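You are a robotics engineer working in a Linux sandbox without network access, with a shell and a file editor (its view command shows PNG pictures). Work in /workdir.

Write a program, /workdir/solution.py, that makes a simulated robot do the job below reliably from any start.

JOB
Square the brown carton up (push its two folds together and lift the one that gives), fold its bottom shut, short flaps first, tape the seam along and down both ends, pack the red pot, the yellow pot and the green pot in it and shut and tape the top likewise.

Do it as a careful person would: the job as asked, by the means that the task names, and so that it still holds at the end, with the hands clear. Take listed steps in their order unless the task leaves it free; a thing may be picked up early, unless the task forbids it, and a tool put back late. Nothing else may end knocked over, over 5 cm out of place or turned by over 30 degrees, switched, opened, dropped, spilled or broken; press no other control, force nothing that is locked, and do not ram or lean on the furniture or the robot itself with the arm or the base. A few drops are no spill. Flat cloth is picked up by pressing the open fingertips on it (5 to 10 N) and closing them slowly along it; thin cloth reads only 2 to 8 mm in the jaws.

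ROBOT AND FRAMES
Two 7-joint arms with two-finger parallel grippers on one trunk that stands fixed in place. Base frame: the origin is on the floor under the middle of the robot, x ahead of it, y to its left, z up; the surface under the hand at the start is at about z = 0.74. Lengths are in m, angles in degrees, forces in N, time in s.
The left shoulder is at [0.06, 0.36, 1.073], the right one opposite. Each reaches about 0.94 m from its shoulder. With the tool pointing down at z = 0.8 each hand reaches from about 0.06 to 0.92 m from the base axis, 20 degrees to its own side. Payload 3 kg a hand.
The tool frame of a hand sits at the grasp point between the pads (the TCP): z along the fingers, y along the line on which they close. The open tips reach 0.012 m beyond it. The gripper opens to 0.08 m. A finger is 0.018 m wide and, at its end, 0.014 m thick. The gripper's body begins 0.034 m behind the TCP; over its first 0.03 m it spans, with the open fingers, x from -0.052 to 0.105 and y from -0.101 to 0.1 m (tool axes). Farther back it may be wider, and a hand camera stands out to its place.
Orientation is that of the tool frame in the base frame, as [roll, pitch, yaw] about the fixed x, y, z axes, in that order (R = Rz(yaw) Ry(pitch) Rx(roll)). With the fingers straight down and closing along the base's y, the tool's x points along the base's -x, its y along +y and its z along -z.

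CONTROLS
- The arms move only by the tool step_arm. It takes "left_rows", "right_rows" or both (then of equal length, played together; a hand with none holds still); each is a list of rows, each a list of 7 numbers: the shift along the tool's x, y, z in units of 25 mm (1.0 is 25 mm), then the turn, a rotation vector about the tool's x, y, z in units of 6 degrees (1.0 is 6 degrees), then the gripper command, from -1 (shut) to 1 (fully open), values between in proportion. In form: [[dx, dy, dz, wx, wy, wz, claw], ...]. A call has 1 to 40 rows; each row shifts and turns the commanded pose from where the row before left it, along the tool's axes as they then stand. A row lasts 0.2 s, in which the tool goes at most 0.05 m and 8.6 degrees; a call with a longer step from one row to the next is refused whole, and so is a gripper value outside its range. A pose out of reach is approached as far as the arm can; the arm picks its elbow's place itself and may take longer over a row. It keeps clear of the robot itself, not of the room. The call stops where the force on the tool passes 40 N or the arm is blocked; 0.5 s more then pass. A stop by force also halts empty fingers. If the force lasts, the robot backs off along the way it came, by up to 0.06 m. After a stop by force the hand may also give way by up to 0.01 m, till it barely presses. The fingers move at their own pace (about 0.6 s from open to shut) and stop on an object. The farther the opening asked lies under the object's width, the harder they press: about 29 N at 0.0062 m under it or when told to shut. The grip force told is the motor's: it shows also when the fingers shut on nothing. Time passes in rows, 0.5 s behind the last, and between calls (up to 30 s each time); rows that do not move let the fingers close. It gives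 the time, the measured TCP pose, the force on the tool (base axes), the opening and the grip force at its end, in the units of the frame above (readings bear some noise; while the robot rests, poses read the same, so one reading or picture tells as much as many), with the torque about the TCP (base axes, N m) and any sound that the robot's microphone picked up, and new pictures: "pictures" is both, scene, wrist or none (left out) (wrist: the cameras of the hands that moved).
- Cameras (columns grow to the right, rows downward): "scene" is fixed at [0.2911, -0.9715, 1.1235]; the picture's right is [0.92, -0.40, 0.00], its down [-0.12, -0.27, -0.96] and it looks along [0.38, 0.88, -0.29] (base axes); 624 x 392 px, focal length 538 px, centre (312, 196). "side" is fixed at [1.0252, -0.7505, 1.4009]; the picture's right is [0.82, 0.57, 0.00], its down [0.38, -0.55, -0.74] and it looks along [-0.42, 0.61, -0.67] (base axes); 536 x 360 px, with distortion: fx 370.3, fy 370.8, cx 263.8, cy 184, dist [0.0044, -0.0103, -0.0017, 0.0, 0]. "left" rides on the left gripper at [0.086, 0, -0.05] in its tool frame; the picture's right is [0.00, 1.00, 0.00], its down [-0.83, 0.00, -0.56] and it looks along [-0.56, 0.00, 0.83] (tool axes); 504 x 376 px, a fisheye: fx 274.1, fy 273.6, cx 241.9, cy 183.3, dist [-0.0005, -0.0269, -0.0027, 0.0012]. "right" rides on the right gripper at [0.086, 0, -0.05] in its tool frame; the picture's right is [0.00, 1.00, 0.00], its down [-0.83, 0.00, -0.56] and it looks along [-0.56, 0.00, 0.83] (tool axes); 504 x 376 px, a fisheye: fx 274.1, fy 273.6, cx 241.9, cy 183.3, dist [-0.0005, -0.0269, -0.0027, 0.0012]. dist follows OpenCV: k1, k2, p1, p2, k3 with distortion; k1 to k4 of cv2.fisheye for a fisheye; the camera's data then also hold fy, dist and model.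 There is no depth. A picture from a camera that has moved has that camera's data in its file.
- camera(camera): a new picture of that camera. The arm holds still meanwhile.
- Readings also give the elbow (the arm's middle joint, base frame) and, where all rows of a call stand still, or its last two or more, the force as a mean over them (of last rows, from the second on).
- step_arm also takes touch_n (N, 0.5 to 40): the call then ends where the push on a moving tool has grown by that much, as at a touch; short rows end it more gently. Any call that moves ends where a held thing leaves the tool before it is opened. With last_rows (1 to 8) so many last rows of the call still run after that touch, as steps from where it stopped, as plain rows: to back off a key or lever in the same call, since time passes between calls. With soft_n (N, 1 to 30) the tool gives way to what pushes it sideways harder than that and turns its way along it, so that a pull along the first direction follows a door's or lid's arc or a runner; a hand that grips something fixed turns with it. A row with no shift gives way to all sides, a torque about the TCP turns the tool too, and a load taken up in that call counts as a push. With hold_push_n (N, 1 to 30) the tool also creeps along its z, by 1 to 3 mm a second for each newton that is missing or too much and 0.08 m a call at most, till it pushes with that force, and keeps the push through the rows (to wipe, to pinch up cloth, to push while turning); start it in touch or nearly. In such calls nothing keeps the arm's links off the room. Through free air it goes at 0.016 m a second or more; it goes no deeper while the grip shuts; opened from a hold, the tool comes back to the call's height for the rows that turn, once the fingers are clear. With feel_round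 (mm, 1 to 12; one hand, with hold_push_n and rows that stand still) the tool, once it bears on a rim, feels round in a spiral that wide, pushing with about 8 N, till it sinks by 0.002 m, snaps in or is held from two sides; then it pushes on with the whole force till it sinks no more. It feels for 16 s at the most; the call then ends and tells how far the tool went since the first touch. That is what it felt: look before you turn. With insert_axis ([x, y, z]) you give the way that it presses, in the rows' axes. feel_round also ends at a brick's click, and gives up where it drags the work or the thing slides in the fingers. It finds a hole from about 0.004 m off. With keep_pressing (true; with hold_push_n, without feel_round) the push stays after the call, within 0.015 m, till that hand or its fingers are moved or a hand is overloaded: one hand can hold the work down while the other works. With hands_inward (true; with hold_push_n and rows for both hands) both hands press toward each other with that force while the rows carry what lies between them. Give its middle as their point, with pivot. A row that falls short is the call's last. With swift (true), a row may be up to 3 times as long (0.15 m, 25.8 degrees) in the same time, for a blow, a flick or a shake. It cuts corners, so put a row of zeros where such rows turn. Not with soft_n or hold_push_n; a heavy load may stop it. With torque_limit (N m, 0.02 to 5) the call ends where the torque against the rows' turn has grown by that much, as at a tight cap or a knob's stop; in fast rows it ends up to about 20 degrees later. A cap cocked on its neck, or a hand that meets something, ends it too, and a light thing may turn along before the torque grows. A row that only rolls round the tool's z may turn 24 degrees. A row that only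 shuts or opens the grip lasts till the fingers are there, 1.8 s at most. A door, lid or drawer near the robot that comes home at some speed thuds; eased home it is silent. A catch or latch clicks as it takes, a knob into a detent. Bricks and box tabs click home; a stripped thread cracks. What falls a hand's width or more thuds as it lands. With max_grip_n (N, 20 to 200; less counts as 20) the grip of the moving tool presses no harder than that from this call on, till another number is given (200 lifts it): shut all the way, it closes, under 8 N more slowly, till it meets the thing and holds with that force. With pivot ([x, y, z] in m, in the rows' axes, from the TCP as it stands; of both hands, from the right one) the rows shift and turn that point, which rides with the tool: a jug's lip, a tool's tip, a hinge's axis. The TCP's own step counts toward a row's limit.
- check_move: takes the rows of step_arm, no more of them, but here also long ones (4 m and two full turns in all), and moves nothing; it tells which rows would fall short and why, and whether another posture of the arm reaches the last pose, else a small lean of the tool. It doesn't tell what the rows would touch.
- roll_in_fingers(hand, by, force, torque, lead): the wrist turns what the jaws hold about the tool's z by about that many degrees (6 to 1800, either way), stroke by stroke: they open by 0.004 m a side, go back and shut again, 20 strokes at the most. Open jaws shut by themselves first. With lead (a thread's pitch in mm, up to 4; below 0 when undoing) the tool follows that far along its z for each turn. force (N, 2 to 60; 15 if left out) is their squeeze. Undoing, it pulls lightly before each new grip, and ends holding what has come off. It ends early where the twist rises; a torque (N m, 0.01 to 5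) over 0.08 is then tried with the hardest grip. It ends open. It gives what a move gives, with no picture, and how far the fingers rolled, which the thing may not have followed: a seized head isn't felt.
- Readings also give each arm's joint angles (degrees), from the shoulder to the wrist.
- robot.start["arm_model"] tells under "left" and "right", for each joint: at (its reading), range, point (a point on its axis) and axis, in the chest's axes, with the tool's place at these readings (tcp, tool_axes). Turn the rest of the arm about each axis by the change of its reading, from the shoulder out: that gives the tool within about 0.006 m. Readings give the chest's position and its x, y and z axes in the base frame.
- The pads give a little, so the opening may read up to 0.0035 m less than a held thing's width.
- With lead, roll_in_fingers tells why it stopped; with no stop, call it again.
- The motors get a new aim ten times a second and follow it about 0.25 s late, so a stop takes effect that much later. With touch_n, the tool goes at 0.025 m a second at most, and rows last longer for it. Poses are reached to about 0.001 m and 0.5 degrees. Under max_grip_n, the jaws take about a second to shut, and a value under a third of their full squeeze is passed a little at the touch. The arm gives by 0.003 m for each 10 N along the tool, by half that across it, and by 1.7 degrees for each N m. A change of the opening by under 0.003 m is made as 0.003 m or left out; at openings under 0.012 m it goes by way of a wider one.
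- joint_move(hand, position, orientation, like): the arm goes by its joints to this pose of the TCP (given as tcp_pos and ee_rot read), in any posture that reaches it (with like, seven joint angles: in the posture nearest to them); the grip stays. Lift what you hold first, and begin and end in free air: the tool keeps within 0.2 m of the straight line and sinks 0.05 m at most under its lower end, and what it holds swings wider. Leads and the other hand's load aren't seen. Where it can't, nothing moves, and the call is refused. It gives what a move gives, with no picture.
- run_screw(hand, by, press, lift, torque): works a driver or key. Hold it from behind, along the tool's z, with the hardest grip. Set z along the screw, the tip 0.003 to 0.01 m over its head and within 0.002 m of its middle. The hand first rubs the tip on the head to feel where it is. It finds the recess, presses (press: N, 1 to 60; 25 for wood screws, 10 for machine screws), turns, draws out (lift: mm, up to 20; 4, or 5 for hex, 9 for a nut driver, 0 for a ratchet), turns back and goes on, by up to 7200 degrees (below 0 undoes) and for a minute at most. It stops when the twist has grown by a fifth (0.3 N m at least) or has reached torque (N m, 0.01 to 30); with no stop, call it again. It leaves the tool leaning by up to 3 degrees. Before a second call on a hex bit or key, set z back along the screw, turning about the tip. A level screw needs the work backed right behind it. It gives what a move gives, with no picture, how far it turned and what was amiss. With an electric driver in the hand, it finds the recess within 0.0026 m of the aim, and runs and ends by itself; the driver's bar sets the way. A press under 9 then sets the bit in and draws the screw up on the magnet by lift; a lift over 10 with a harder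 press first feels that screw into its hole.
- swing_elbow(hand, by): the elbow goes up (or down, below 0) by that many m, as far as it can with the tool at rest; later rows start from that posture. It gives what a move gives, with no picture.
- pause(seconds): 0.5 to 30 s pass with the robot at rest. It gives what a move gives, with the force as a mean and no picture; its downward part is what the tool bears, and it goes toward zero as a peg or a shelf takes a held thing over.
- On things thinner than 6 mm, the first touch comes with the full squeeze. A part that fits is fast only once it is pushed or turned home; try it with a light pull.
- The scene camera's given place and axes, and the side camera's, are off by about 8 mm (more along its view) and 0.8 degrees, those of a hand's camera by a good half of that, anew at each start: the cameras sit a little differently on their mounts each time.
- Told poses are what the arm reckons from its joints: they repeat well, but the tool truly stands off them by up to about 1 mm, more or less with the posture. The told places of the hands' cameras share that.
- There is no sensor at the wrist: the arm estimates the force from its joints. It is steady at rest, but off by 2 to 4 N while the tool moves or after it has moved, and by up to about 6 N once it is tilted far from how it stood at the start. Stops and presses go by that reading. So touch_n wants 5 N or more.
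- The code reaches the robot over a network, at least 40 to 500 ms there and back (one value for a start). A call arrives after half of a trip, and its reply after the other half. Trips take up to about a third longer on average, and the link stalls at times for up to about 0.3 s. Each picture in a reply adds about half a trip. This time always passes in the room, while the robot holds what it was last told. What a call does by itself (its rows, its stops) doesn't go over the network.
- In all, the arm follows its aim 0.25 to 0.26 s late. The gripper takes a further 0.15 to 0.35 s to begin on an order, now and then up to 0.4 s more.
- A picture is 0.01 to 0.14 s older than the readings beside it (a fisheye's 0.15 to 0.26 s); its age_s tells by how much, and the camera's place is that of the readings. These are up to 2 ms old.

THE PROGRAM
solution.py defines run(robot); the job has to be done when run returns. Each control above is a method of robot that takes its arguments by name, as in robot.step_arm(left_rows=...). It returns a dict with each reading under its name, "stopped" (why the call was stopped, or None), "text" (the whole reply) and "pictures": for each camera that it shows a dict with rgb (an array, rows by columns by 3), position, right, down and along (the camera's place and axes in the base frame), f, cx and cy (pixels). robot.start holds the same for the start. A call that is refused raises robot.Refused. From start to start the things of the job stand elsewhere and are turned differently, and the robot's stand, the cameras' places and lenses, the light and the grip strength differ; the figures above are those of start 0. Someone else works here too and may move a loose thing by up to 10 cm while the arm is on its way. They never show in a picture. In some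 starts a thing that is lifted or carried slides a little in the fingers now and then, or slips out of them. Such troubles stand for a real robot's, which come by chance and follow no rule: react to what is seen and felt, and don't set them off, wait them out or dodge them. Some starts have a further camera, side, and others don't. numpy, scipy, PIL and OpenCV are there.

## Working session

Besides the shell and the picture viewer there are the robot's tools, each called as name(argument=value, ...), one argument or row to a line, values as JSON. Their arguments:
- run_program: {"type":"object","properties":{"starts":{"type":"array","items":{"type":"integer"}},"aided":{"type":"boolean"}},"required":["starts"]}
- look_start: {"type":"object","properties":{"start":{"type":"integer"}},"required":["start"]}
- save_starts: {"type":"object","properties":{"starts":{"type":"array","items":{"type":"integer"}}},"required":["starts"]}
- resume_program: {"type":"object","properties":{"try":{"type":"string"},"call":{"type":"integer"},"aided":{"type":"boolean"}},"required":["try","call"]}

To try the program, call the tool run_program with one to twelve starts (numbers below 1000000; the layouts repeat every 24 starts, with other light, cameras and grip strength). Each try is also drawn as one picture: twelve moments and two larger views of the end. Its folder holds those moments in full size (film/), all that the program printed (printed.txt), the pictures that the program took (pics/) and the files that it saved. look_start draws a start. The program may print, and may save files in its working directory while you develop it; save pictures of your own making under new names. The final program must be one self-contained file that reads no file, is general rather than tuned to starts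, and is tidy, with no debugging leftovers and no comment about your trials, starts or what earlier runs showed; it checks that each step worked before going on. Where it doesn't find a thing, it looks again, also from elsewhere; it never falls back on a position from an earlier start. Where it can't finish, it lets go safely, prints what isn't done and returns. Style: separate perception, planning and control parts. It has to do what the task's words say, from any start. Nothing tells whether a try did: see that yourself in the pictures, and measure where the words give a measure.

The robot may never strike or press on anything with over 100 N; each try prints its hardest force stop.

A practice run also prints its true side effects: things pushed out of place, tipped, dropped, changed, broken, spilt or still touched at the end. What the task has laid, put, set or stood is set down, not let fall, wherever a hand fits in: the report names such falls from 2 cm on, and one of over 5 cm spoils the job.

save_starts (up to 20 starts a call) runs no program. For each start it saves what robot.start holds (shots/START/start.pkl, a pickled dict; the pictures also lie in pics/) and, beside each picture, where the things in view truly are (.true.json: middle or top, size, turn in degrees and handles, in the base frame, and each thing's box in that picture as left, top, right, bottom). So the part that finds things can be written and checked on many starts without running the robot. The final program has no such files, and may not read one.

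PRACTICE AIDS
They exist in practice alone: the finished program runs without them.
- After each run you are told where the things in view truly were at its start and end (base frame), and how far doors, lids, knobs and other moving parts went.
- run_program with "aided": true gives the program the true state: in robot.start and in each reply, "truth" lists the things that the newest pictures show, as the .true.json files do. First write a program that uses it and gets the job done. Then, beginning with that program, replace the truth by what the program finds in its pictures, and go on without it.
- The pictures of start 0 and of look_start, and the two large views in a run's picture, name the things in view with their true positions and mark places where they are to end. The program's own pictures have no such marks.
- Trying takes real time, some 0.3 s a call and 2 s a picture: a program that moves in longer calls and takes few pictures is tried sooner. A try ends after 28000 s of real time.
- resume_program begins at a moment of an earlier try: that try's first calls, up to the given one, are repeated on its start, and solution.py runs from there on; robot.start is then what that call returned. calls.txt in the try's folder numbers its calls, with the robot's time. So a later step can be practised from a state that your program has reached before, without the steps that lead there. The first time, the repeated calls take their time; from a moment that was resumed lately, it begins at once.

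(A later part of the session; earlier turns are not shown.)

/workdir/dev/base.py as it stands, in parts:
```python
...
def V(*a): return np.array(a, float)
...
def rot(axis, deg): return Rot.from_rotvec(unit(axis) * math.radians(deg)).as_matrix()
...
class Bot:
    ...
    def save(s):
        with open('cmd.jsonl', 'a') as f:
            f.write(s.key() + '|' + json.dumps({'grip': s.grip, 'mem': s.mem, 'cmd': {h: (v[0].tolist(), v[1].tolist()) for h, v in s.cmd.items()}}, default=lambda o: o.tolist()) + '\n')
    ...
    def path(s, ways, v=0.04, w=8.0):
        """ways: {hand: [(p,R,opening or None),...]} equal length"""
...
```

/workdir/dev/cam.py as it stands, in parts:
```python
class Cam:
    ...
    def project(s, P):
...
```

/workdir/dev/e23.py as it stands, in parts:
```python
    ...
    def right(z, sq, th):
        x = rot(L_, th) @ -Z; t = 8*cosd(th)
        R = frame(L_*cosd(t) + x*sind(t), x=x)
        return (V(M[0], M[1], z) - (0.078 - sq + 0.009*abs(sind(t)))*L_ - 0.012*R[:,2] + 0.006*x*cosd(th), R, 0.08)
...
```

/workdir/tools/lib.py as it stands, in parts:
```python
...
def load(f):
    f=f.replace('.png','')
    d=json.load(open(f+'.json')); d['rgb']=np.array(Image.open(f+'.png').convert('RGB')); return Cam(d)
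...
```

```bash
cd /workdir; for f in e24 e26 e27 e29; do echo "#### $f"; cat dev/$f.py; done; cat tools/lib.py tools/mont.py tools/crop.py
```

```text
#### e24
def run(robot):
    b = Bot(robot); b.quiet = True
    def rep(tag, c='scene'): state(b, '%s F %s %s' % (tag, b.force('left'), b.force('right')), c)
    rep('start', ['scene', 'side'])
    M, E_, L_ = boxf(b, 'top')
    def push(s, ph, r=0.055, off=0.0, lean=10):
        R = frame(-Z*cosd(lean) - s*L_*sind(lean), x=s*L_)
        n = -s*L_*cosd(ph) + Z*sind(ph)
        c = M + s*0.0765*L_ + r*(s*L_*sind(ph) + Z*cosd(ph)) + (0.0015 + off)*n
        return (c - 0.009*R[:,0]*np.clip(np.dot(R[:,0], -n)*8, -1, 1) - 0.012*R[:,2], R, 0.05)
    def both(W, **kw): b.go2([push(1, *w) for w in W], [push(-1, *w) for w in W], **kw)
    for h, s in (('left', 1), ('right', -1)):
        enter(b, h, [push(s, 40, 0.2), push(s, 0, 0.11, 0.015), push(s, 0), push(s, 100)])
    both([(0, 0.11, 0.015), (0, 0.055, 0.015)], v=0.02, hold=1); rep('in')
    for W in [[(0,), (15,), (30,)], [(45,), (60,)], [(75,), (90,)]]:
        both(W, v=0.008, hold=1); rep(W[-1])
    both([(75,), (60,), (45,), (30,)], v=0.02, hold=1); rep('released')
    for W in [[(45,), (60,), (75,), (90,), (100,)], [(110,)]]:
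        both(W, v=0.008, hold=1); rep(W[-1])
    both([(90,), (75,), (60,), (45,), (30,), (30, 0.2)], v=0.02, hold=1); rep('released', ['scene', 'side'])
    import pprint; pprint.pprint(b.truth['green pot']); print(b.q('left'), b.q('right'))
#### e26
def run(robot):
    b = Bot(robot); b.quiet = True
    def rep(tag, c='scene'):
        state(b, '%s F %s %s' % (tag, b.force('left'), b.force('right')), c)
        if not isinstance(c, str): print('     ', [(n[0], t['centre'], t['tilt']) for n, t in b.truth.items() if 'pot' in n])
    rep('start', ['scene', 'side'])
    M, E_, L_ = boxf(b, 'top'); M0 = V(M[0], M[1], 0)
    R = frame(-Z, x=X); P = V(0.798, 0.011, 0.765); Q = V(0.62, 0.24, 0.765)
    R = rot(Y, -12) @ R; enter(b, 'left', [(V(0.72, 0.12, 0.98), R), (P, R), (Q, R)])
    b.go('left', (P + 0.06*Z + 0.04*L_, R, 0.08), (P + 0.05*Z, R), (P, R), hold=1); b.go('left', (None, None, 0), hold=4)
    b.go('left', (P + 0.05*Z, R), (Q + 0.05*Z, R), (Q, R), hold=1); b.go('left', (None, None, 0.08), hold=3); b.go('left', (Q + 0.25*Z, R))
    def push(s, ph, r=0.055, off=0.0, lean=10):
        R = frame(-Z*cosd(lean) - s*L_*sind(lean), x=s*L_)
        n = -s*L_*cosd(ph) + Z*sind(ph)
        c = M + s*0.0765*L_ + r*(s*L_*sind(ph) + Z*cosd(ph)) + (0.0015 + off)*n
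        return (c - 0.009*R[:,0]*np.clip(np.dot(R[:,0], -n)*8, -1, 1) - 0.012*R[:,2], R, 0.05)
    def both(W, **kw): b.go2([push(1, *w) for w in W], [push(-1, *w) for w in W], **kw)
    for h, s in (('left', 1), ('right', -1)):
        enter(b, h, [push(s, 40, 0.2), push(s, 0, 0.11, 0.015), push(s, 0), push(s, 100)])
    both([(0, 0.11, 0.015), (0, 0.055, 0.015)], v=0.02, hold=1)
    both([(a,) for a in range(0, 106, 15)], v=0.01, hold=1)
    both([(90,), (75,), (60,), (45,), (30,), (30, 0.2)], v=0.02, hold=1); rep('released', ['scene', 'side'])
    b.go('right', (V(0.5, -0.45, 1.1), None))
    for P, s, lp, ph, zf in [(V(0.74, 0.18, 0.775), 1, 0.03, 28, 0.7445), (V(0.62, 0.24, 0.775), -1, 0.029, 28, 0.7445), (V(0.5, 0.3, 0.775), 1, 0.003, 20, 0.785)]:
        R = frame(-Z*cosd(ph) + s*L_*sind(ph), x=s*L_)
        T = M0 + s*lp*L_ + (zf + 0.035)*Z
        Rp = R if s > 0 else rot(Z, -90) @ R
        W = [(P + 0.2*Z, Rp), (P, Rp), (P + 0.17*Z, Rp), (V(*T[:2], 0.96), R), (T, R)]
        enter(b, 'left', W)
        b.go('left', (P + 0.04*Z, Rp, 0.08), W[1], v=0.03, hold=1); b.go('left', (None, None, 0), hold=4)
        b.go('left', *W[2:4], v=0.03, hold=1); b.cam('left')
        b.go('left', (T + 0.02*Z, R), v=0.015, hold=1); rep('above')
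        b.go('left', (T, R), v=0.005, hold=1); rep('down', ['scene', 'left'])
        b.go('left', (None, None, 0.07), hold=3); b.go('left', (V(*T[:2], 0.96), R), v=0.02, hold=1); rep('out', ['scene', 'side', 'left'])
#### e27
def run(robot):
    b = Bot(robot); b.quiet = True
    def rep(tag, c='scene'):
        snd = b.last.pop('heard', '')
        state(b, '%s F %s %s err %s %s' % (tag, b.force('left'), b.force('right'), ((b.pos('right') - b.cp('right'))*1000).round(0), snd), c)
        if not isinstance(c, str): print('     ', [(n[0], t['centre'], t['tilt']) for n, t in b.truth.items() if 'pot' in n])
    rep('start', ['scene', 'side', 'left'])
    b.go('left', (b.cp('left') + V(-0.05, 0.15, 0.06), None))
    shorts(b, *boxf(b, 'top'), rep)
    longs(b, *boxf(b, 'top'), rep, -53)
    M, E_, L_ = boxf(b, 'top')
    tape(b, M, E_, L_, rep, {'yaw': 10, 'handles': [[0.55, -0.589, 0.769]]})
    p, R = b.lookat('right', M - 0.11*E_ - 0.02*Z, M - 0.22*E_ + 0.1*Z, Z + E_)
    b.go('right', (p + 0.05*Z, R), (p, R), hold=1); b.cam('right')
    p, R = b.lookat('right', M + 0.11*E_ - 0.02*Z, M + 0.19*E_ + 0.13*Z - 0.03*L_, Z + L_ - E_)
    b.go('right', (b.cp('right') + 0.08*Z, None), (p + 0.05*Z, R), (p, R), hold=1); b.cam('right')
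    b.go('right', (V(0.6, -0.4, 1.1), DOWN)); rep('end', ['scene', 'side'])
#### e29
def run(robot):
    import pickle
    b = Bot(robot); b.quiet = True
    home = {'left': V(0.42, 0.14, 1.16), 'right': V(0.42, -0.38, 1.16)}
    b.go2([(home['left'], DOWN, 0.08)], [(home['right'], DOWN, 0.08)], hold=1)
    views = [('left', b.cam('left')), ('right', b.cam('right'))]; b.cam('scene')
    c = b.truth['brown carton']; C = V(*c['centre']); a = rot(Z, c['yaw']) @ X
    for h, T, sy in (('left', C - 0.11*a + V(0, 0.04, 0), 0.36), ('right', C + 0.26*a + V(0, -0.02, 0), -0.36)):
        T[0] = min(T[0], 0.7)
        base = math.degrees(math.atan2(sy - T[1], 0.06 - T[0]))
        for daz, d, off in ((-75, 0.38, 30), (0, 0.28, 22), (75, 0.34, 36)):
            u = rot(Z, base + daz) @ X
            p, R = b.lookat(h, T, T + d*(u*sind(off) + Z*cosd(off)), -u)
            b.go(h, (p, R), v=0.05, w=8.5, hold=1); views.append((h, b.cam(h)))
        b.go(h, (home[h], DOWN), v=0.05, w=8.5)
    pickle.dump({'views': views, 'truth': b.truth, 'start': {k: v for k, v in robot.start.items() if k != 'pictures'}}, open('survey.pkl', 'wb'))
import sys
for f in ('base','kin','cam'): exec(open(f'/workdir/dev/{f}.py').read())
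from PIL import Image, ImageDraw
import glob, pickle
def load(f):
    f=f.replace('.png','')
    d=json.load(open(f+'.json')); d['rgb']=np.array(Image.open(f+'.png').convert('RGB')); return Cam(d)
def tri(obs):
    A=np.zeros((3,3)); b=np.zeros(3)
    for c,uv in obs:
        d=c.ray(uv); M=np.eye(3)-np.outer(d,d); A+=M; b+=M@c.p
    P=np.linalg.solve(A,b); return P,[np.linalg.norm(c.project(P)-uv) for c,uv in obs]
import sys
from PIL import Image, ImageDraw
out=sys.argv[1]; cols=int(sys.argv[2]); sc=float(sys.argv[3]); fs=sys.argv[4:]
ims=[Image.open(f).convert('RGB') for f in fs]
ims=[im.resize((int(im.width*sc),int(im.height*sc)),Image.LANCZOS) for im in ims]
w=max(i.width for i in ims); h=max(i.height for i in ims)
M=Image.new('RGB',(w*cols,h*((len(ims)+cols-1)//cols)))
for k,(im,f) in enumerate(zip(ims,fs)):
    M.paste(im,((k%cols)*w,(k//cols)*h)); ImageDraw.Draw(M).text(((k%cols)*w+3,(k//cols)*h+3),f.split('/')[-1],fill=(255,255,0))
M.save(out)
import sys
from PIL import Image, ImageDraw
out=sys.argv[1]; cols=int(sys.argv[2]); sc=float(sys.argv[3]); box=tuple(int(x) for x in sys.argv[4].split(',')); fs=sys.argv[5:]
w,h=int((box[2]-box[0])*sc),int((box[3]-box[1])*sc)
M=Image.new('RGB',(w*cols,h*((len(fs)+cols-1)//cols)))
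for k,f in enumerate(fs):
    M.paste(Image.open(f).convert('RGB').crop(box).resize((w,h),Image.LANCZOS),((k%cols)*w,(k//cols)*h)); ImageDraw.Draw(M).text(((k%cols)*w+3,(k//cols)*h+3),f.split('/')[-1],fill=(255,255,0))
M.save(out)
```

```bash
cd /workdir; cat > /tmp/m1.py <<'E'
import pickle, numpy as np, sys
from PIL import Image
n=int(sys.argv[1])
d=pickle.load(open(f'data/survey{n}.pkl','rb'))
ims=[p['rgb'] for h,p in d['views']]
M=np.vstack([np.hstack([ims[0],ims[1],np.zeros_like(ims[0])]),np.hstack(ims[2:5]),np.hstack(ims[5:8])])
Image.fromarray(M).save('v/s.png')
for k,t in d['truth'].items(): print(k,{a:b for a,b in t.items() if a not in('name','box')})
print({k:v for k,v in d['views'][0][1].items() if k!='rgb'})
E
python3 /tmp/m1.py 0
```

```text
brown carton {'centre': [0.647, -0.251, 0.742], 'size': [0.22, 0.101, 0.004], 'yaw': -72.0, 'tilt': 0, 'foot_top_z': [0.74, 0.743]}
red pot {'centre': [0.556, -0.072, 0.76], 'size': [0.055, 0.055, 0.04], 'yaw': -54.0, 'tilt': 0, 'foot_top_z': [0.74, 0.78]}
brown carton inside {'top': [0.605, -0.264, 0.818], 'size': [0.208, 0.138], 'yaw': -72.0}
yellow pot {'centre': [0.594, 0.06, 0.76], 'size': [0.055, 0.055, 0.04], 'yaw': -157.0, 'tilt': 0, 'foot_top_z': [0.74, 0.78]}
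green pot {'centre': [0.672, -0.059, 0.76], 'size': [0.055, 0.055, 0.04], 'yaw': -122.0, 'tilt': 0, 'foot_top_z': [0.74, 0.78]}
brown carton back bottom flap {'centre': [0.608, -0.42, 0.751], 'handles': [[0.59, -0.463, 0.751]], 'moves': 'turns', 'axis': [0.3, -0.95, 0.0], 'pivot': [0.644, -0.409, 0.751], 'now': 0.0, 'shut_open': [90.0, 0.0]}
brown carton front bottom flap {'centre': [0.563, -0.277, 0.742], 'handles': [[0.524, -0.252, 0.742]], 'moves': 'turns', 'axis': [-0.3, 0.95, 0.0], 'pivot': [0.599, -0.266, 0.742], 'now': 0.0, 'shut_open': [90.0, 0.0]}
brown carton right bottom flap {'centre': [0.622, -0.453, 0.744], 'handles': [[0.587, -0.439, 0.744]], 'moves': 'turns', 'axis': [-0.3, 0.95, -0.03], 'pivot': [0.659, -0.441, 0.744], 'now': -0.0, 'shut_open': [90.0, 0.0]}
brown carton left bottom flap {'centre': [0.556, -0.243, 0.748], 'handles': [[0.535, -0.275, 0.749]], 'moves': 'turns', 'axis': [0.3, -0.95, 0.03], 'pivot': [0.592, -0.231, 0.748], 'now': 0.0, 'shut_open': [90.0, 0.0]}
brown carton back wall {'centre': [0.693, -0.394, 0.751], 'moves': 'turns', 'axis': [-0.95, -0.3, 0.0], 'pivot': [0.726, -0.498, 0.749], 'now': 178.0, 'shut_open': [90.0, 0.0]}
brown carton right wall {'centre': [0.703, -0.427, 0.744], 'moves': 'turns', 'axis': [-0.95, -0.3, 0.0], 'pivot': [0.681, -0.356, 0.743], 'now': 2.0, 'shut_open': [90.0, 0.0]}
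brown carton left wall {'centre': [0.637, -0.217, 0.748], 'moves': 'turns', 'axis': [-0.95, -0.3, 0.0], 'pivot': [0.66, -0.289, 0.749], 'now': 2.0, 'shut_open': [90.0, 0.0]}
red tape gun {'centre': [0.675, -0.592, 0.769], 'size': [0.307, 0.125, 0.058], 'yaw': 22.0, 'tilt': 0, 'foot_top_z': [0.74, 0.798], 'handles': [[0.595, -0.644, 0.769]]}
brown carton back top flap {'centre': [0.777, -0.367, 0.751], 'handles': [[0.806, -0.358, 0.751]], 'moves': 'turns', 'axis': [-0.3, 0.95, 0.0], 'pivot': [0.741, -0.378, 0.751], 'now': 0.0, 'shut_open': [90.0, 0.0]}
brown carton front top flap {'centre': [0.732, -0.224, 0.742], 'handles': [[0.761, -0.215, 0.742]], 'moves': 'turns', 'axis': [0.3, -0.95, 0.0], 'pivot': [0.696, -0.235, 0.742], 'now': 0.0, 'shut_open': [90.0, 0.0]}
brown carton right top flap {'centre': [0.784, -0.401, 0.744], 'handles': [[0.813, -0.392, 0.744]], 'moves': 'turns', 'axis': [0.3, -0.95, 0.03], 'pivot': [0.748, -0.413, 0.744], 'now': -0.0, 'shut_open': [90.0, 0.0]}
brown carton left top flap {'centre': [0.718, -0.192, 0.748], 'handles': [[0.746, -0.183, 0.748]], 'moves': 'turns', 'axis': [-0.3, 0.95, -0.03], 'pivot': [0.681, -0.203, 0.748], 'now': 0.0, 'shut_open': [90.0, 0.0]}
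leaflet {'centre': [0.973, -0.221, 0.873], 'size': [0.42, 0.193, 0.265], 'yaw': -92.0, 'tilt': 0, 'foot_top_z': [0.74, 1.005]}
{'position': array([0.3342, 0.1408, 1.2118]), 'right': array([1.9e-03, 1.0e+00, 5.0e-04]), 'down': array([ 0.8268, -0.0019,  0.5626]), 'along': array([ 5.626e-01, -7.000e-04, -8.268e-01]), 'f': 274.1, 'cx': 241.9, 'cy': 183.3, 'fy': 273.6, 'dist': array([-0.0005, -0.0269, -0.0027,  0.0012]), 'model': 'fisheye', 'age_s': 0.229}
```

View /workdir/v/s.png

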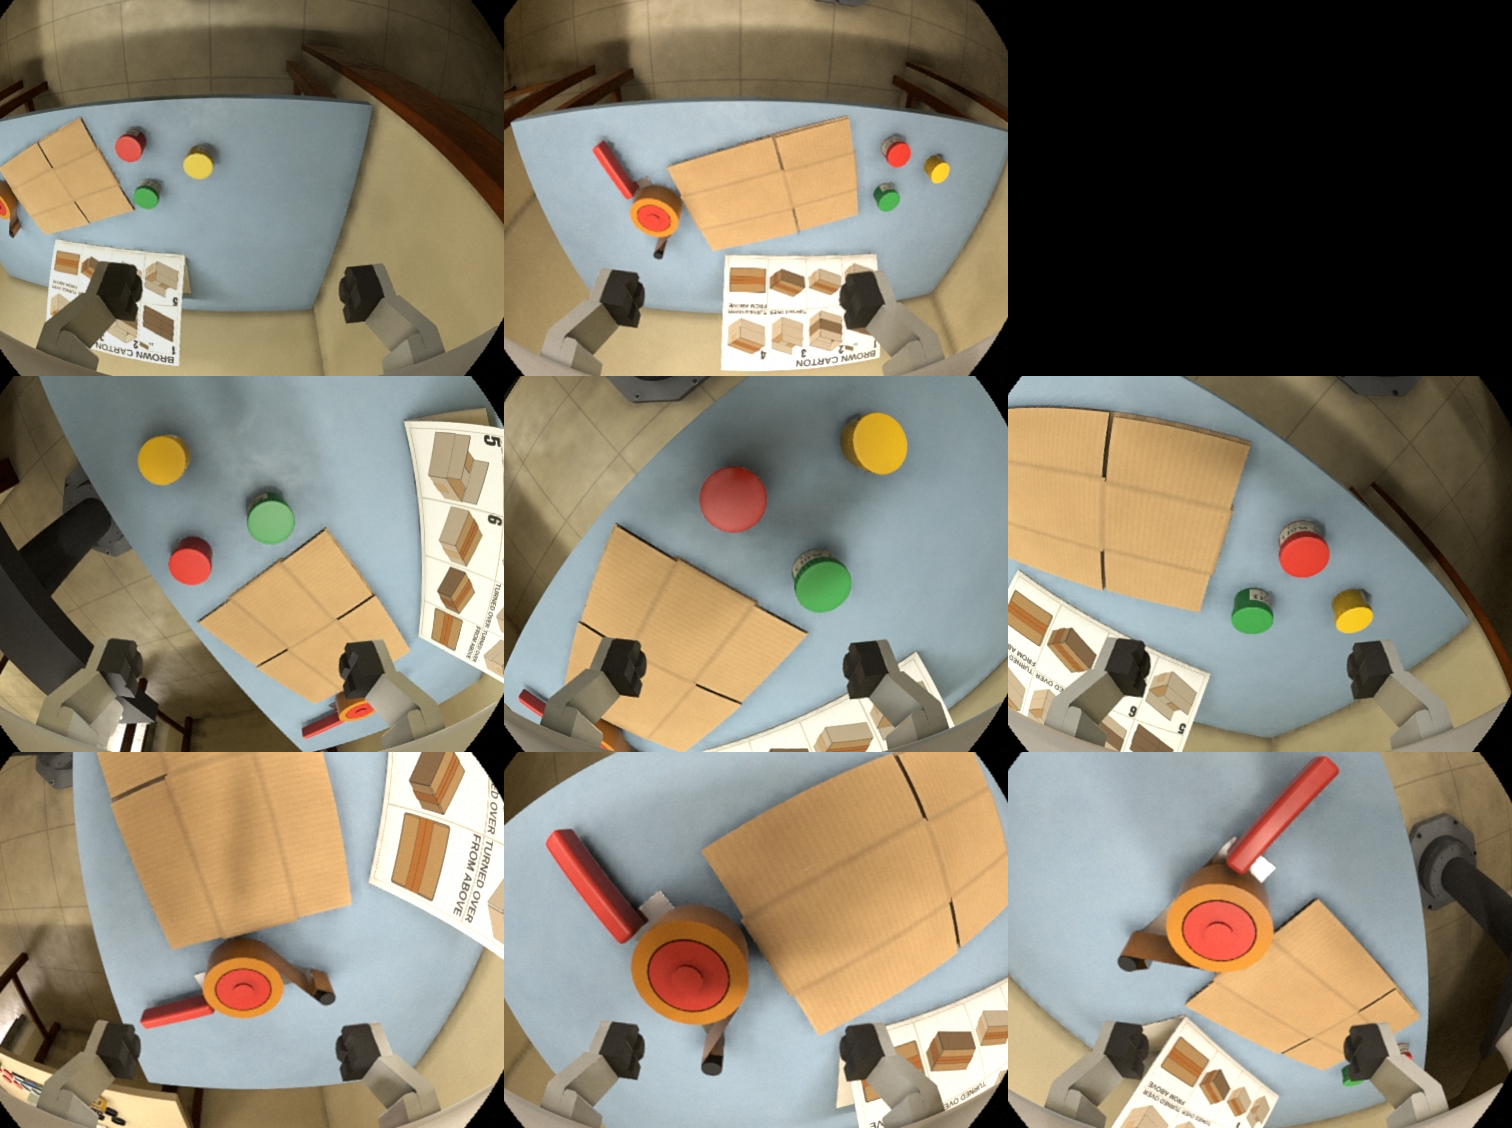

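```bash
cd /workdir; ls runs/047_start13/pics runs/047_start22/pics; cat > /tmp/m2.py <<'E'
import pickle, numpy as np, sys, os, cv2
from PIL import Image
ims=[]
for n in range(24):
    if os.path.exists(f'data/survey{n}.pkl'):
        d=pickle.load(open(f'data/survey{n}.pkl','rb')); im=d['views'][1][1]['rgb'].copy()
    else:
        import glob
        im=np.array(Image.open(sorted(glob.glob(f'runs/047_start{n}/pics/*right.png'))[-1]).convert('RGB'))
    im=cv2.resize(im[60:350],None,fx=.7,fy=.7,interpolation=cv2.INTER_AREA); cv2.putText(im,str(n),(5,18),0,.6,(255,255,0),2); ims.append(im)
M=np.vstack([np.hstack(ims[i:i+4]) for i in range(0,24,4)])
Image.fromarray(M).save('v/s.png')
E
python3 /tmp/m2.py
```

```text
runs/047_start13/pics:
000_left.json
000_left.png
000_right.json
000_right.png
000_scene.json
000_scene.png
000_side.json
000_side.png
002_left.json
002_left.png
003_right.json
003_right.png
004_scene.json
004_scene.png

runs/047_start22/pics:
000_left.json
000_left.png
000_right.json
000_right.png
000_scene.json
000_scene.png
000_side.json
000_side.png
002_left.json
002_left.png
003_right.json
003_right.png
004_scene.json
004_scene.png
```

View /workdir/v/s.png

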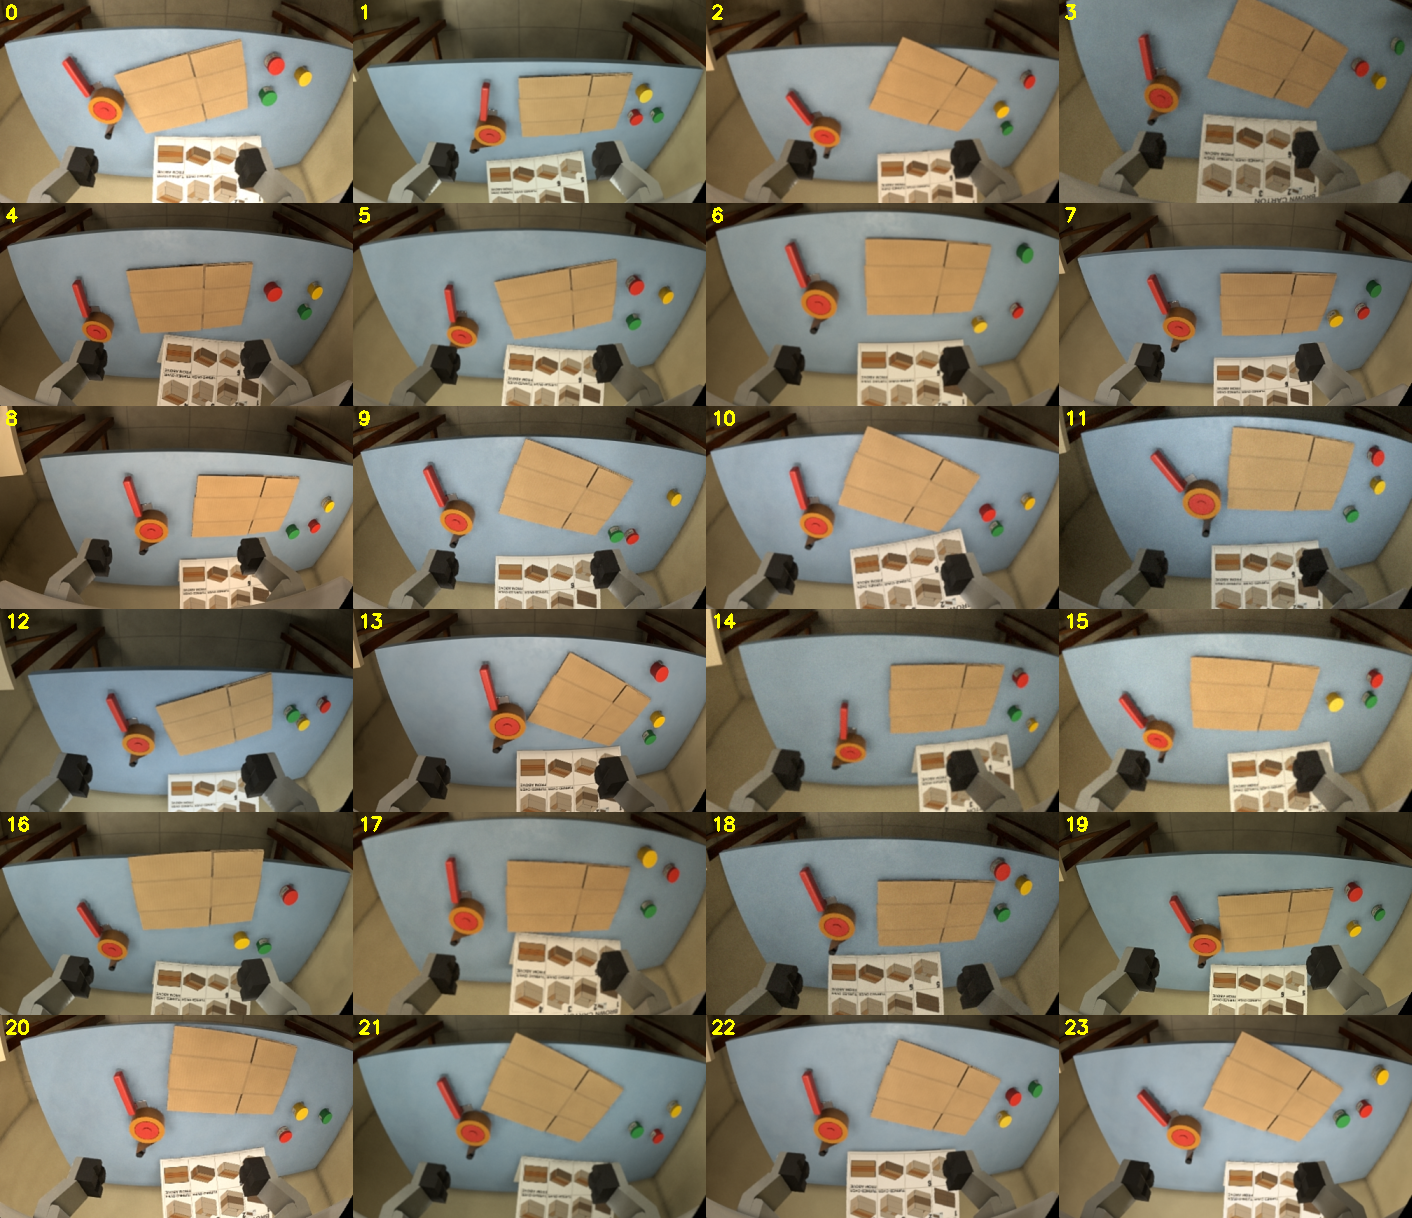

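```bash
cd /workdir; cat > /tmp/m3.py <<'E'
exec(open('tools/lib.py').read())
import os
S={}
sizes=set()
for n in range(24):
    if not os.path.exists(f'data/survey{n}.pkl'): continue
    d=pickle.load(open(f'data/survey{n}.pkl','rb')); T=d['truth']
    for k,t in T.items():
        if 'size' in t and 'foot_top_z' in t: sizes.add((k,tuple(t['size']),tuple(t['foot_top_z'])))
    C=V(*T['brown carton']['centre']); a=rot(Z,T['brown carton']['yaw'])@X
    g=T['red tape gun']; u=rot(Z,g['yaw'])@X; nn=np.cross(Z,u); Hd=V(*g['handles'][0])
    pts={'card':C+0.15*a+0.009*Z,'handle':Hd+0.018*Z,'roll':Hd+0.128*u+0.025*nn+0.045*nn+0.025*Z,'hub':Hd+0.128*u+0.045*nn+0.027*Z}
    for c in ('red','yellow','green'):
        if c+' pot' in T: pts[c]=V(*T[c+' pot']['centre'])+0.02*Z
    pts['floor']=V(0.4,-0.1,0); pts['wall']=V(1.25,0.2,0.85)
    for h,p in d['views']:
        c=Cam(p); im=cv2.blur(p['rgb'].astype(np.float32),(3,3))+1
        blue=(im[...,2]>1.08*im[...,0])&(im[...,1]>40); blue[265:]=0
        t=np.median(im[blue],0); S.setdefault('tabraw',[]).append([np.log(t[0]/t[1]),np.log(t[2]/t[1]),t[1]])
        L=np.log(im/t); S.setdefault('table',[]).extend(np.c_[L[blue][:,0]-L[blue][:,1],L[blue][:,2]-L[blue][:,1],L[blue][:,1]][::500])
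        for k,P in pts.items():
            uv=c.project(P).round().astype(int)
            if 20<uv[0]<480 and 5<uv[1]<260:
                l=L[uv[1],uv[0]]; S.setdefault(k,[]).append([l[0]-l[1],l[2]-l[1],l[1]])
for s in sorted(sizes): print(s)
for k,v in S.items(): print(k,len(v),np.percentile(v,[1,10,50,90,99],axis=0).T.round(2).tolist())
d=pickle.load(open('data/survey0.pkl','rb'))
A=[d['views'][4][1]['rgb'][130:270,200:390],d['views'][6][1]['rgb'][130:330,90:280][:140],d['views'][6][1]['rgb'][200:340,90:280],d['views'][7][1]['rgb'][80:220,100:290],d['views'][3][1]['rgb'][130:270,150:340],d['views'][4][1]['rgb'][20:160,80:270]]
M=np.vstack([np.hstack(A[:3]),np.hstack(A[3:])]); Image.fromarray(M).resize((M.shape[1]*5//2,M.shape[0]*5//2),Image.BICUBIC).save('v/s.png')
E
python3 /tmp/m3.py
```

```text
('brown carton', (0.22, 0.101, 0.004), (0.74, 0.743))
('green pot', (0.055, 0.055, 0.04), (0.74, 0.78))
('leaflet', (0.42, 0.193, 0.265), (0.74, 1.005))
('red pot', (0.055, 0.055, 0.04), (0.74, 0.78))
('red tape gun', (0.307, 0.125, 0.058), (0.74, 0.798))
('yellow pot', (0.055, 0.055, 0.04), (0.74, 0.78))
tabraw 176 [[nan, nan, nan, nan, nan], [nan, nan, nan, nan, nan], [nan, nan, nan, nan, nan]]
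table 13722 [[-0.02, -0.01, 0.0, 0.02, 0.04], [-0.06, -0.02, -0.0, 0.01, 0.02], [-0.58, -0.24, -0.0, 0.14, 0.28]]
card 131 [[nan, nan, nan, nan, nan], [nan, nan, nan, nan, nan], [nan, nan, nan, nan, nan]]
red 98 [[nan, nan, nan, nan, nan], [nan, nan, nan, nan, nan], [nan, nan, nan, nan, nan]]
yellow 93 [[0.13, 0.21, 0.35, 0.42, 0.95], [-3.23, -2.53, -1.59, -0.82, -0.64], [-0.16, -0.02, 0.25, 0.47, 1.14]]
green 90 [[nan, nan, nan, nan, nan], [nan, nan, nan, nan, nan], [nan, nan, nan, nan, nan]]
floor 140 [[nan, nan, nan, nan, nan], [nan, nan, nan, nan, nan], [nan, nan, nan, nan, nan]]
handle 63 [[nan, nan, nan, nan, nan], [nan, nan, nan, nan, nan], [nan, nan, nan, nan, nan]]
roll 74 [[nan, nan, nan, nan, nan], [nan, nan, nan, nan, nan], [nan, nan, nan, nan, nan]]
hub 64 [[nan, nan, nan, nan, nan], [nan, nan, nan, nan, nan], [nan, nan, nan, nan, nan]]
numpy/_core/fromnumeric.py:3860: RuntimeWarning: Mean of empty slice.
  return _methods._mean(a, axis=axis, dtype=dtype,
numpy/_core/_methods.py:136: RuntimeWarning: invalid value encountered in divide
  ret = um.true_divide(
```

View /workdir/v/s.png

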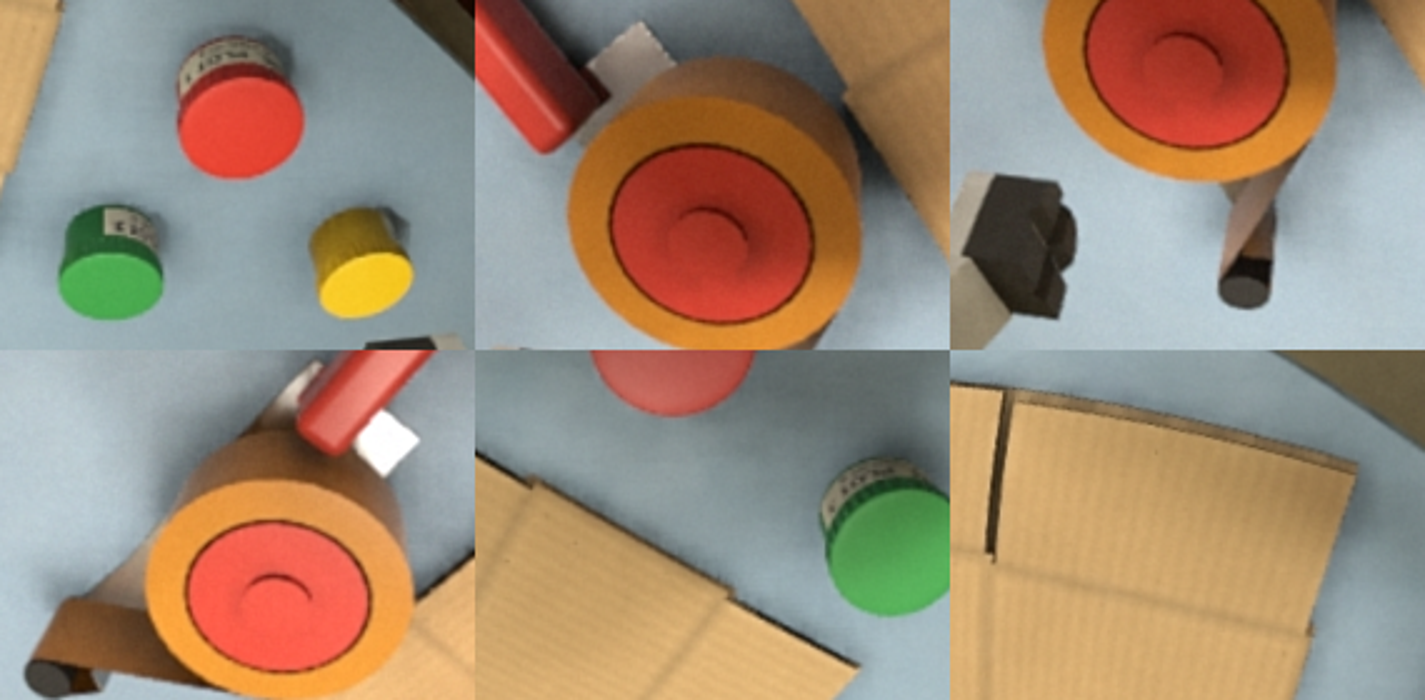

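```bash
cd /workdir; python3 - <<'E'
import re
s=open('/tmp/m3.py').read()
s=s.replace("blue=(im[...,2]>1.08*im[...,0])&(im[...,1]>40); blue[265:]=0","br=np.log(im[...,2]/im[...,0]); ok=im[...,1]>50; ok[265:]=0; blue=ok&(br>np.percentile(br[ok],90)-0.1)")
s=s.replace("t=np.median(im[blue],0);","t=np.median(im[blue],0); (n<4) and print(n,h,np.log(t/t[1]).round(2),t[1].round());")
s=s[:s.index("d=pickle.load(open('data/survey0.pkl'")].replace("for s in sorted(sizes): print(s)","")
open('/tmp/m3b.py','w').write(s)
E
python3 /tmp/m3b.py
```

```text
0 left [-0.11  0.    0.02] 155.0
0 right [-0.08  0.    0.03] 186.0
0 left [-0.1   0.    0.01] 156.0
0 left [-0.11  0.    0.02] 151.0
0 left [-0.12  0.    0.02] 157.0
0 right [-0.08  0.    0.03] 188.0
0 right [-0.08  0.    0.03] 182.0
0 right [-0.08  0.    0.03] 180.0
1 left [-0.1   0.   -0.02] 162.0
1 right [-0.14  0.    0.04] 164.0
1 left [-0.09  0.   -0.03] 158.0
1 left [-0.11  0.   -0.05] 122.0
1 left [-0.1   0.   -0.02] 150.0
1 right [-0.14  0.    0.04] 162.0
1 right [-0.14  0.    0.04] 157.0
1 right [-0.14  0.    0.04] 167.0
2 left [-0.07  0.    0.01] 153.0
2 right [-0.05  0.   -0.  ] 159.0
2 left [-0.07  0.   -0.  ] 139.0
2 left [-0.07  0.   -0.01] 125.0
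2 left [-0.08  0.    0.01] 159.0
2 right [-0.05  0.   -0.  ] 146.0
2 right [-0.05  0.   -0.  ] 142.0
2 right [-0.04  0.   -0.  ] 155.0
3 left [-0.07  0.   -0.02] 114.0
3 right [-0.11  0.    0.01] 116.0
3 left [-0.07  0.   -0.03] 105.0
3 left [-0.07  0.   -0.03] 103.0
3 left [-0.08  0.   -0.02] 109.0
3 right [-0.1   0.    0.01] 127.0
3 right [-0.11  0.    0.01] 105.0
3 right [-0.11  0.    0.02] 125.0
tabraw 176 [[-0.17, -0.15, -0.1, -0.06, -0.04], [-0.04, -0.02, 0.01, 0.07, 0.09], [98.28, 113.0, 142.5, 167.11, 188.14]]
table 20531 [[-0.02, -0.01, 0.0, 0.02, 0.04], [-0.05, -0.02, -0.0, 0.01, 0.02], [-0.59, -0.27, -0.0, 0.15, 0.29]]
card 131 [[0.3, 0.33, 0.34, 0.37, 0.38], [-0.5, -0.48, -0.46, -0.43, -0.42], [-0.21, -0.12, 0.03, 0.19, 0.31]]
red 98 [[0.72, 0.95, 1.34, 1.48, 1.54], [-0.47, -0.43, -0.31, -0.16, -0.13], [-1.27, -1.12, -0.9, -0.53, -0.11]]
yellow 93 [[0.13, 0.21, 0.34, 0.39, 0.42], [-3.23, -2.53, -1.6, -0.92, -0.67], [-0.16, 0.06, 0.24, 0.41, 0.51]]
green 90 [[-0.81, -0.76, -0.67, -0.36, -0.2], [-0.9, -0.84, -0.77, -0.51, -0.39], [-0.4, -0.27, -0.03, 0.17, 0.24]]
floor 140 [[-0.01, 0.0, 0.18, 0.24, 0.38], [-0.49, -0.37, -0.2, 0.0, 0.01], [-0.84, -0.57, -0.17, 0.04, 0.18]]
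handle 63 [[0.05, 0.65, 1.04, 1.2, 1.25], [-0.3, -0.26, -0.2, -0.12, 0.0], [-0.88, -0.82, -0.66, -0.34, 0.09]]
roll 74 [[0.49, 0.52, 0.57, 0.8, 1.2], [-1.23, -1.11, -1.01, -0.84, -0.48], [-0.87, -0.58, -0.19, -0.1, -0.05]]
hub 64 [[1.02, 1.13, 1.24, 1.32, 1.5], [-0.49, -0.37, -0.3, -0.25, -0.21], [-1.4, -1.12, -0.86, -0.71, -0.61]]
```

```bash
cd /workdir; python3 - <<'E'
import pickle, numpy as np
for n in (0,12):
    d=pickle.load(open(f'data/survey{n}.pkl','rb')); im=d['views'][1][1]['rgb']
    print(im.dtype, im[150,60], im[240,120], im[200,280], im[40,250], im[300,20], im[300,300], im[290,110], im[340,60])
E
```

```text
uint8 [174 190 197] [178 196 204] [234 184 123] [125 108  79] [156 133  90] [254 255 249] [53 48 40] [170 159 144]
uint8 [61 72 77] [128 149 165] [173 142  99] [125 119 100] [105  95  67] [222 225 217] [30 29 25] [66 65 48]
```

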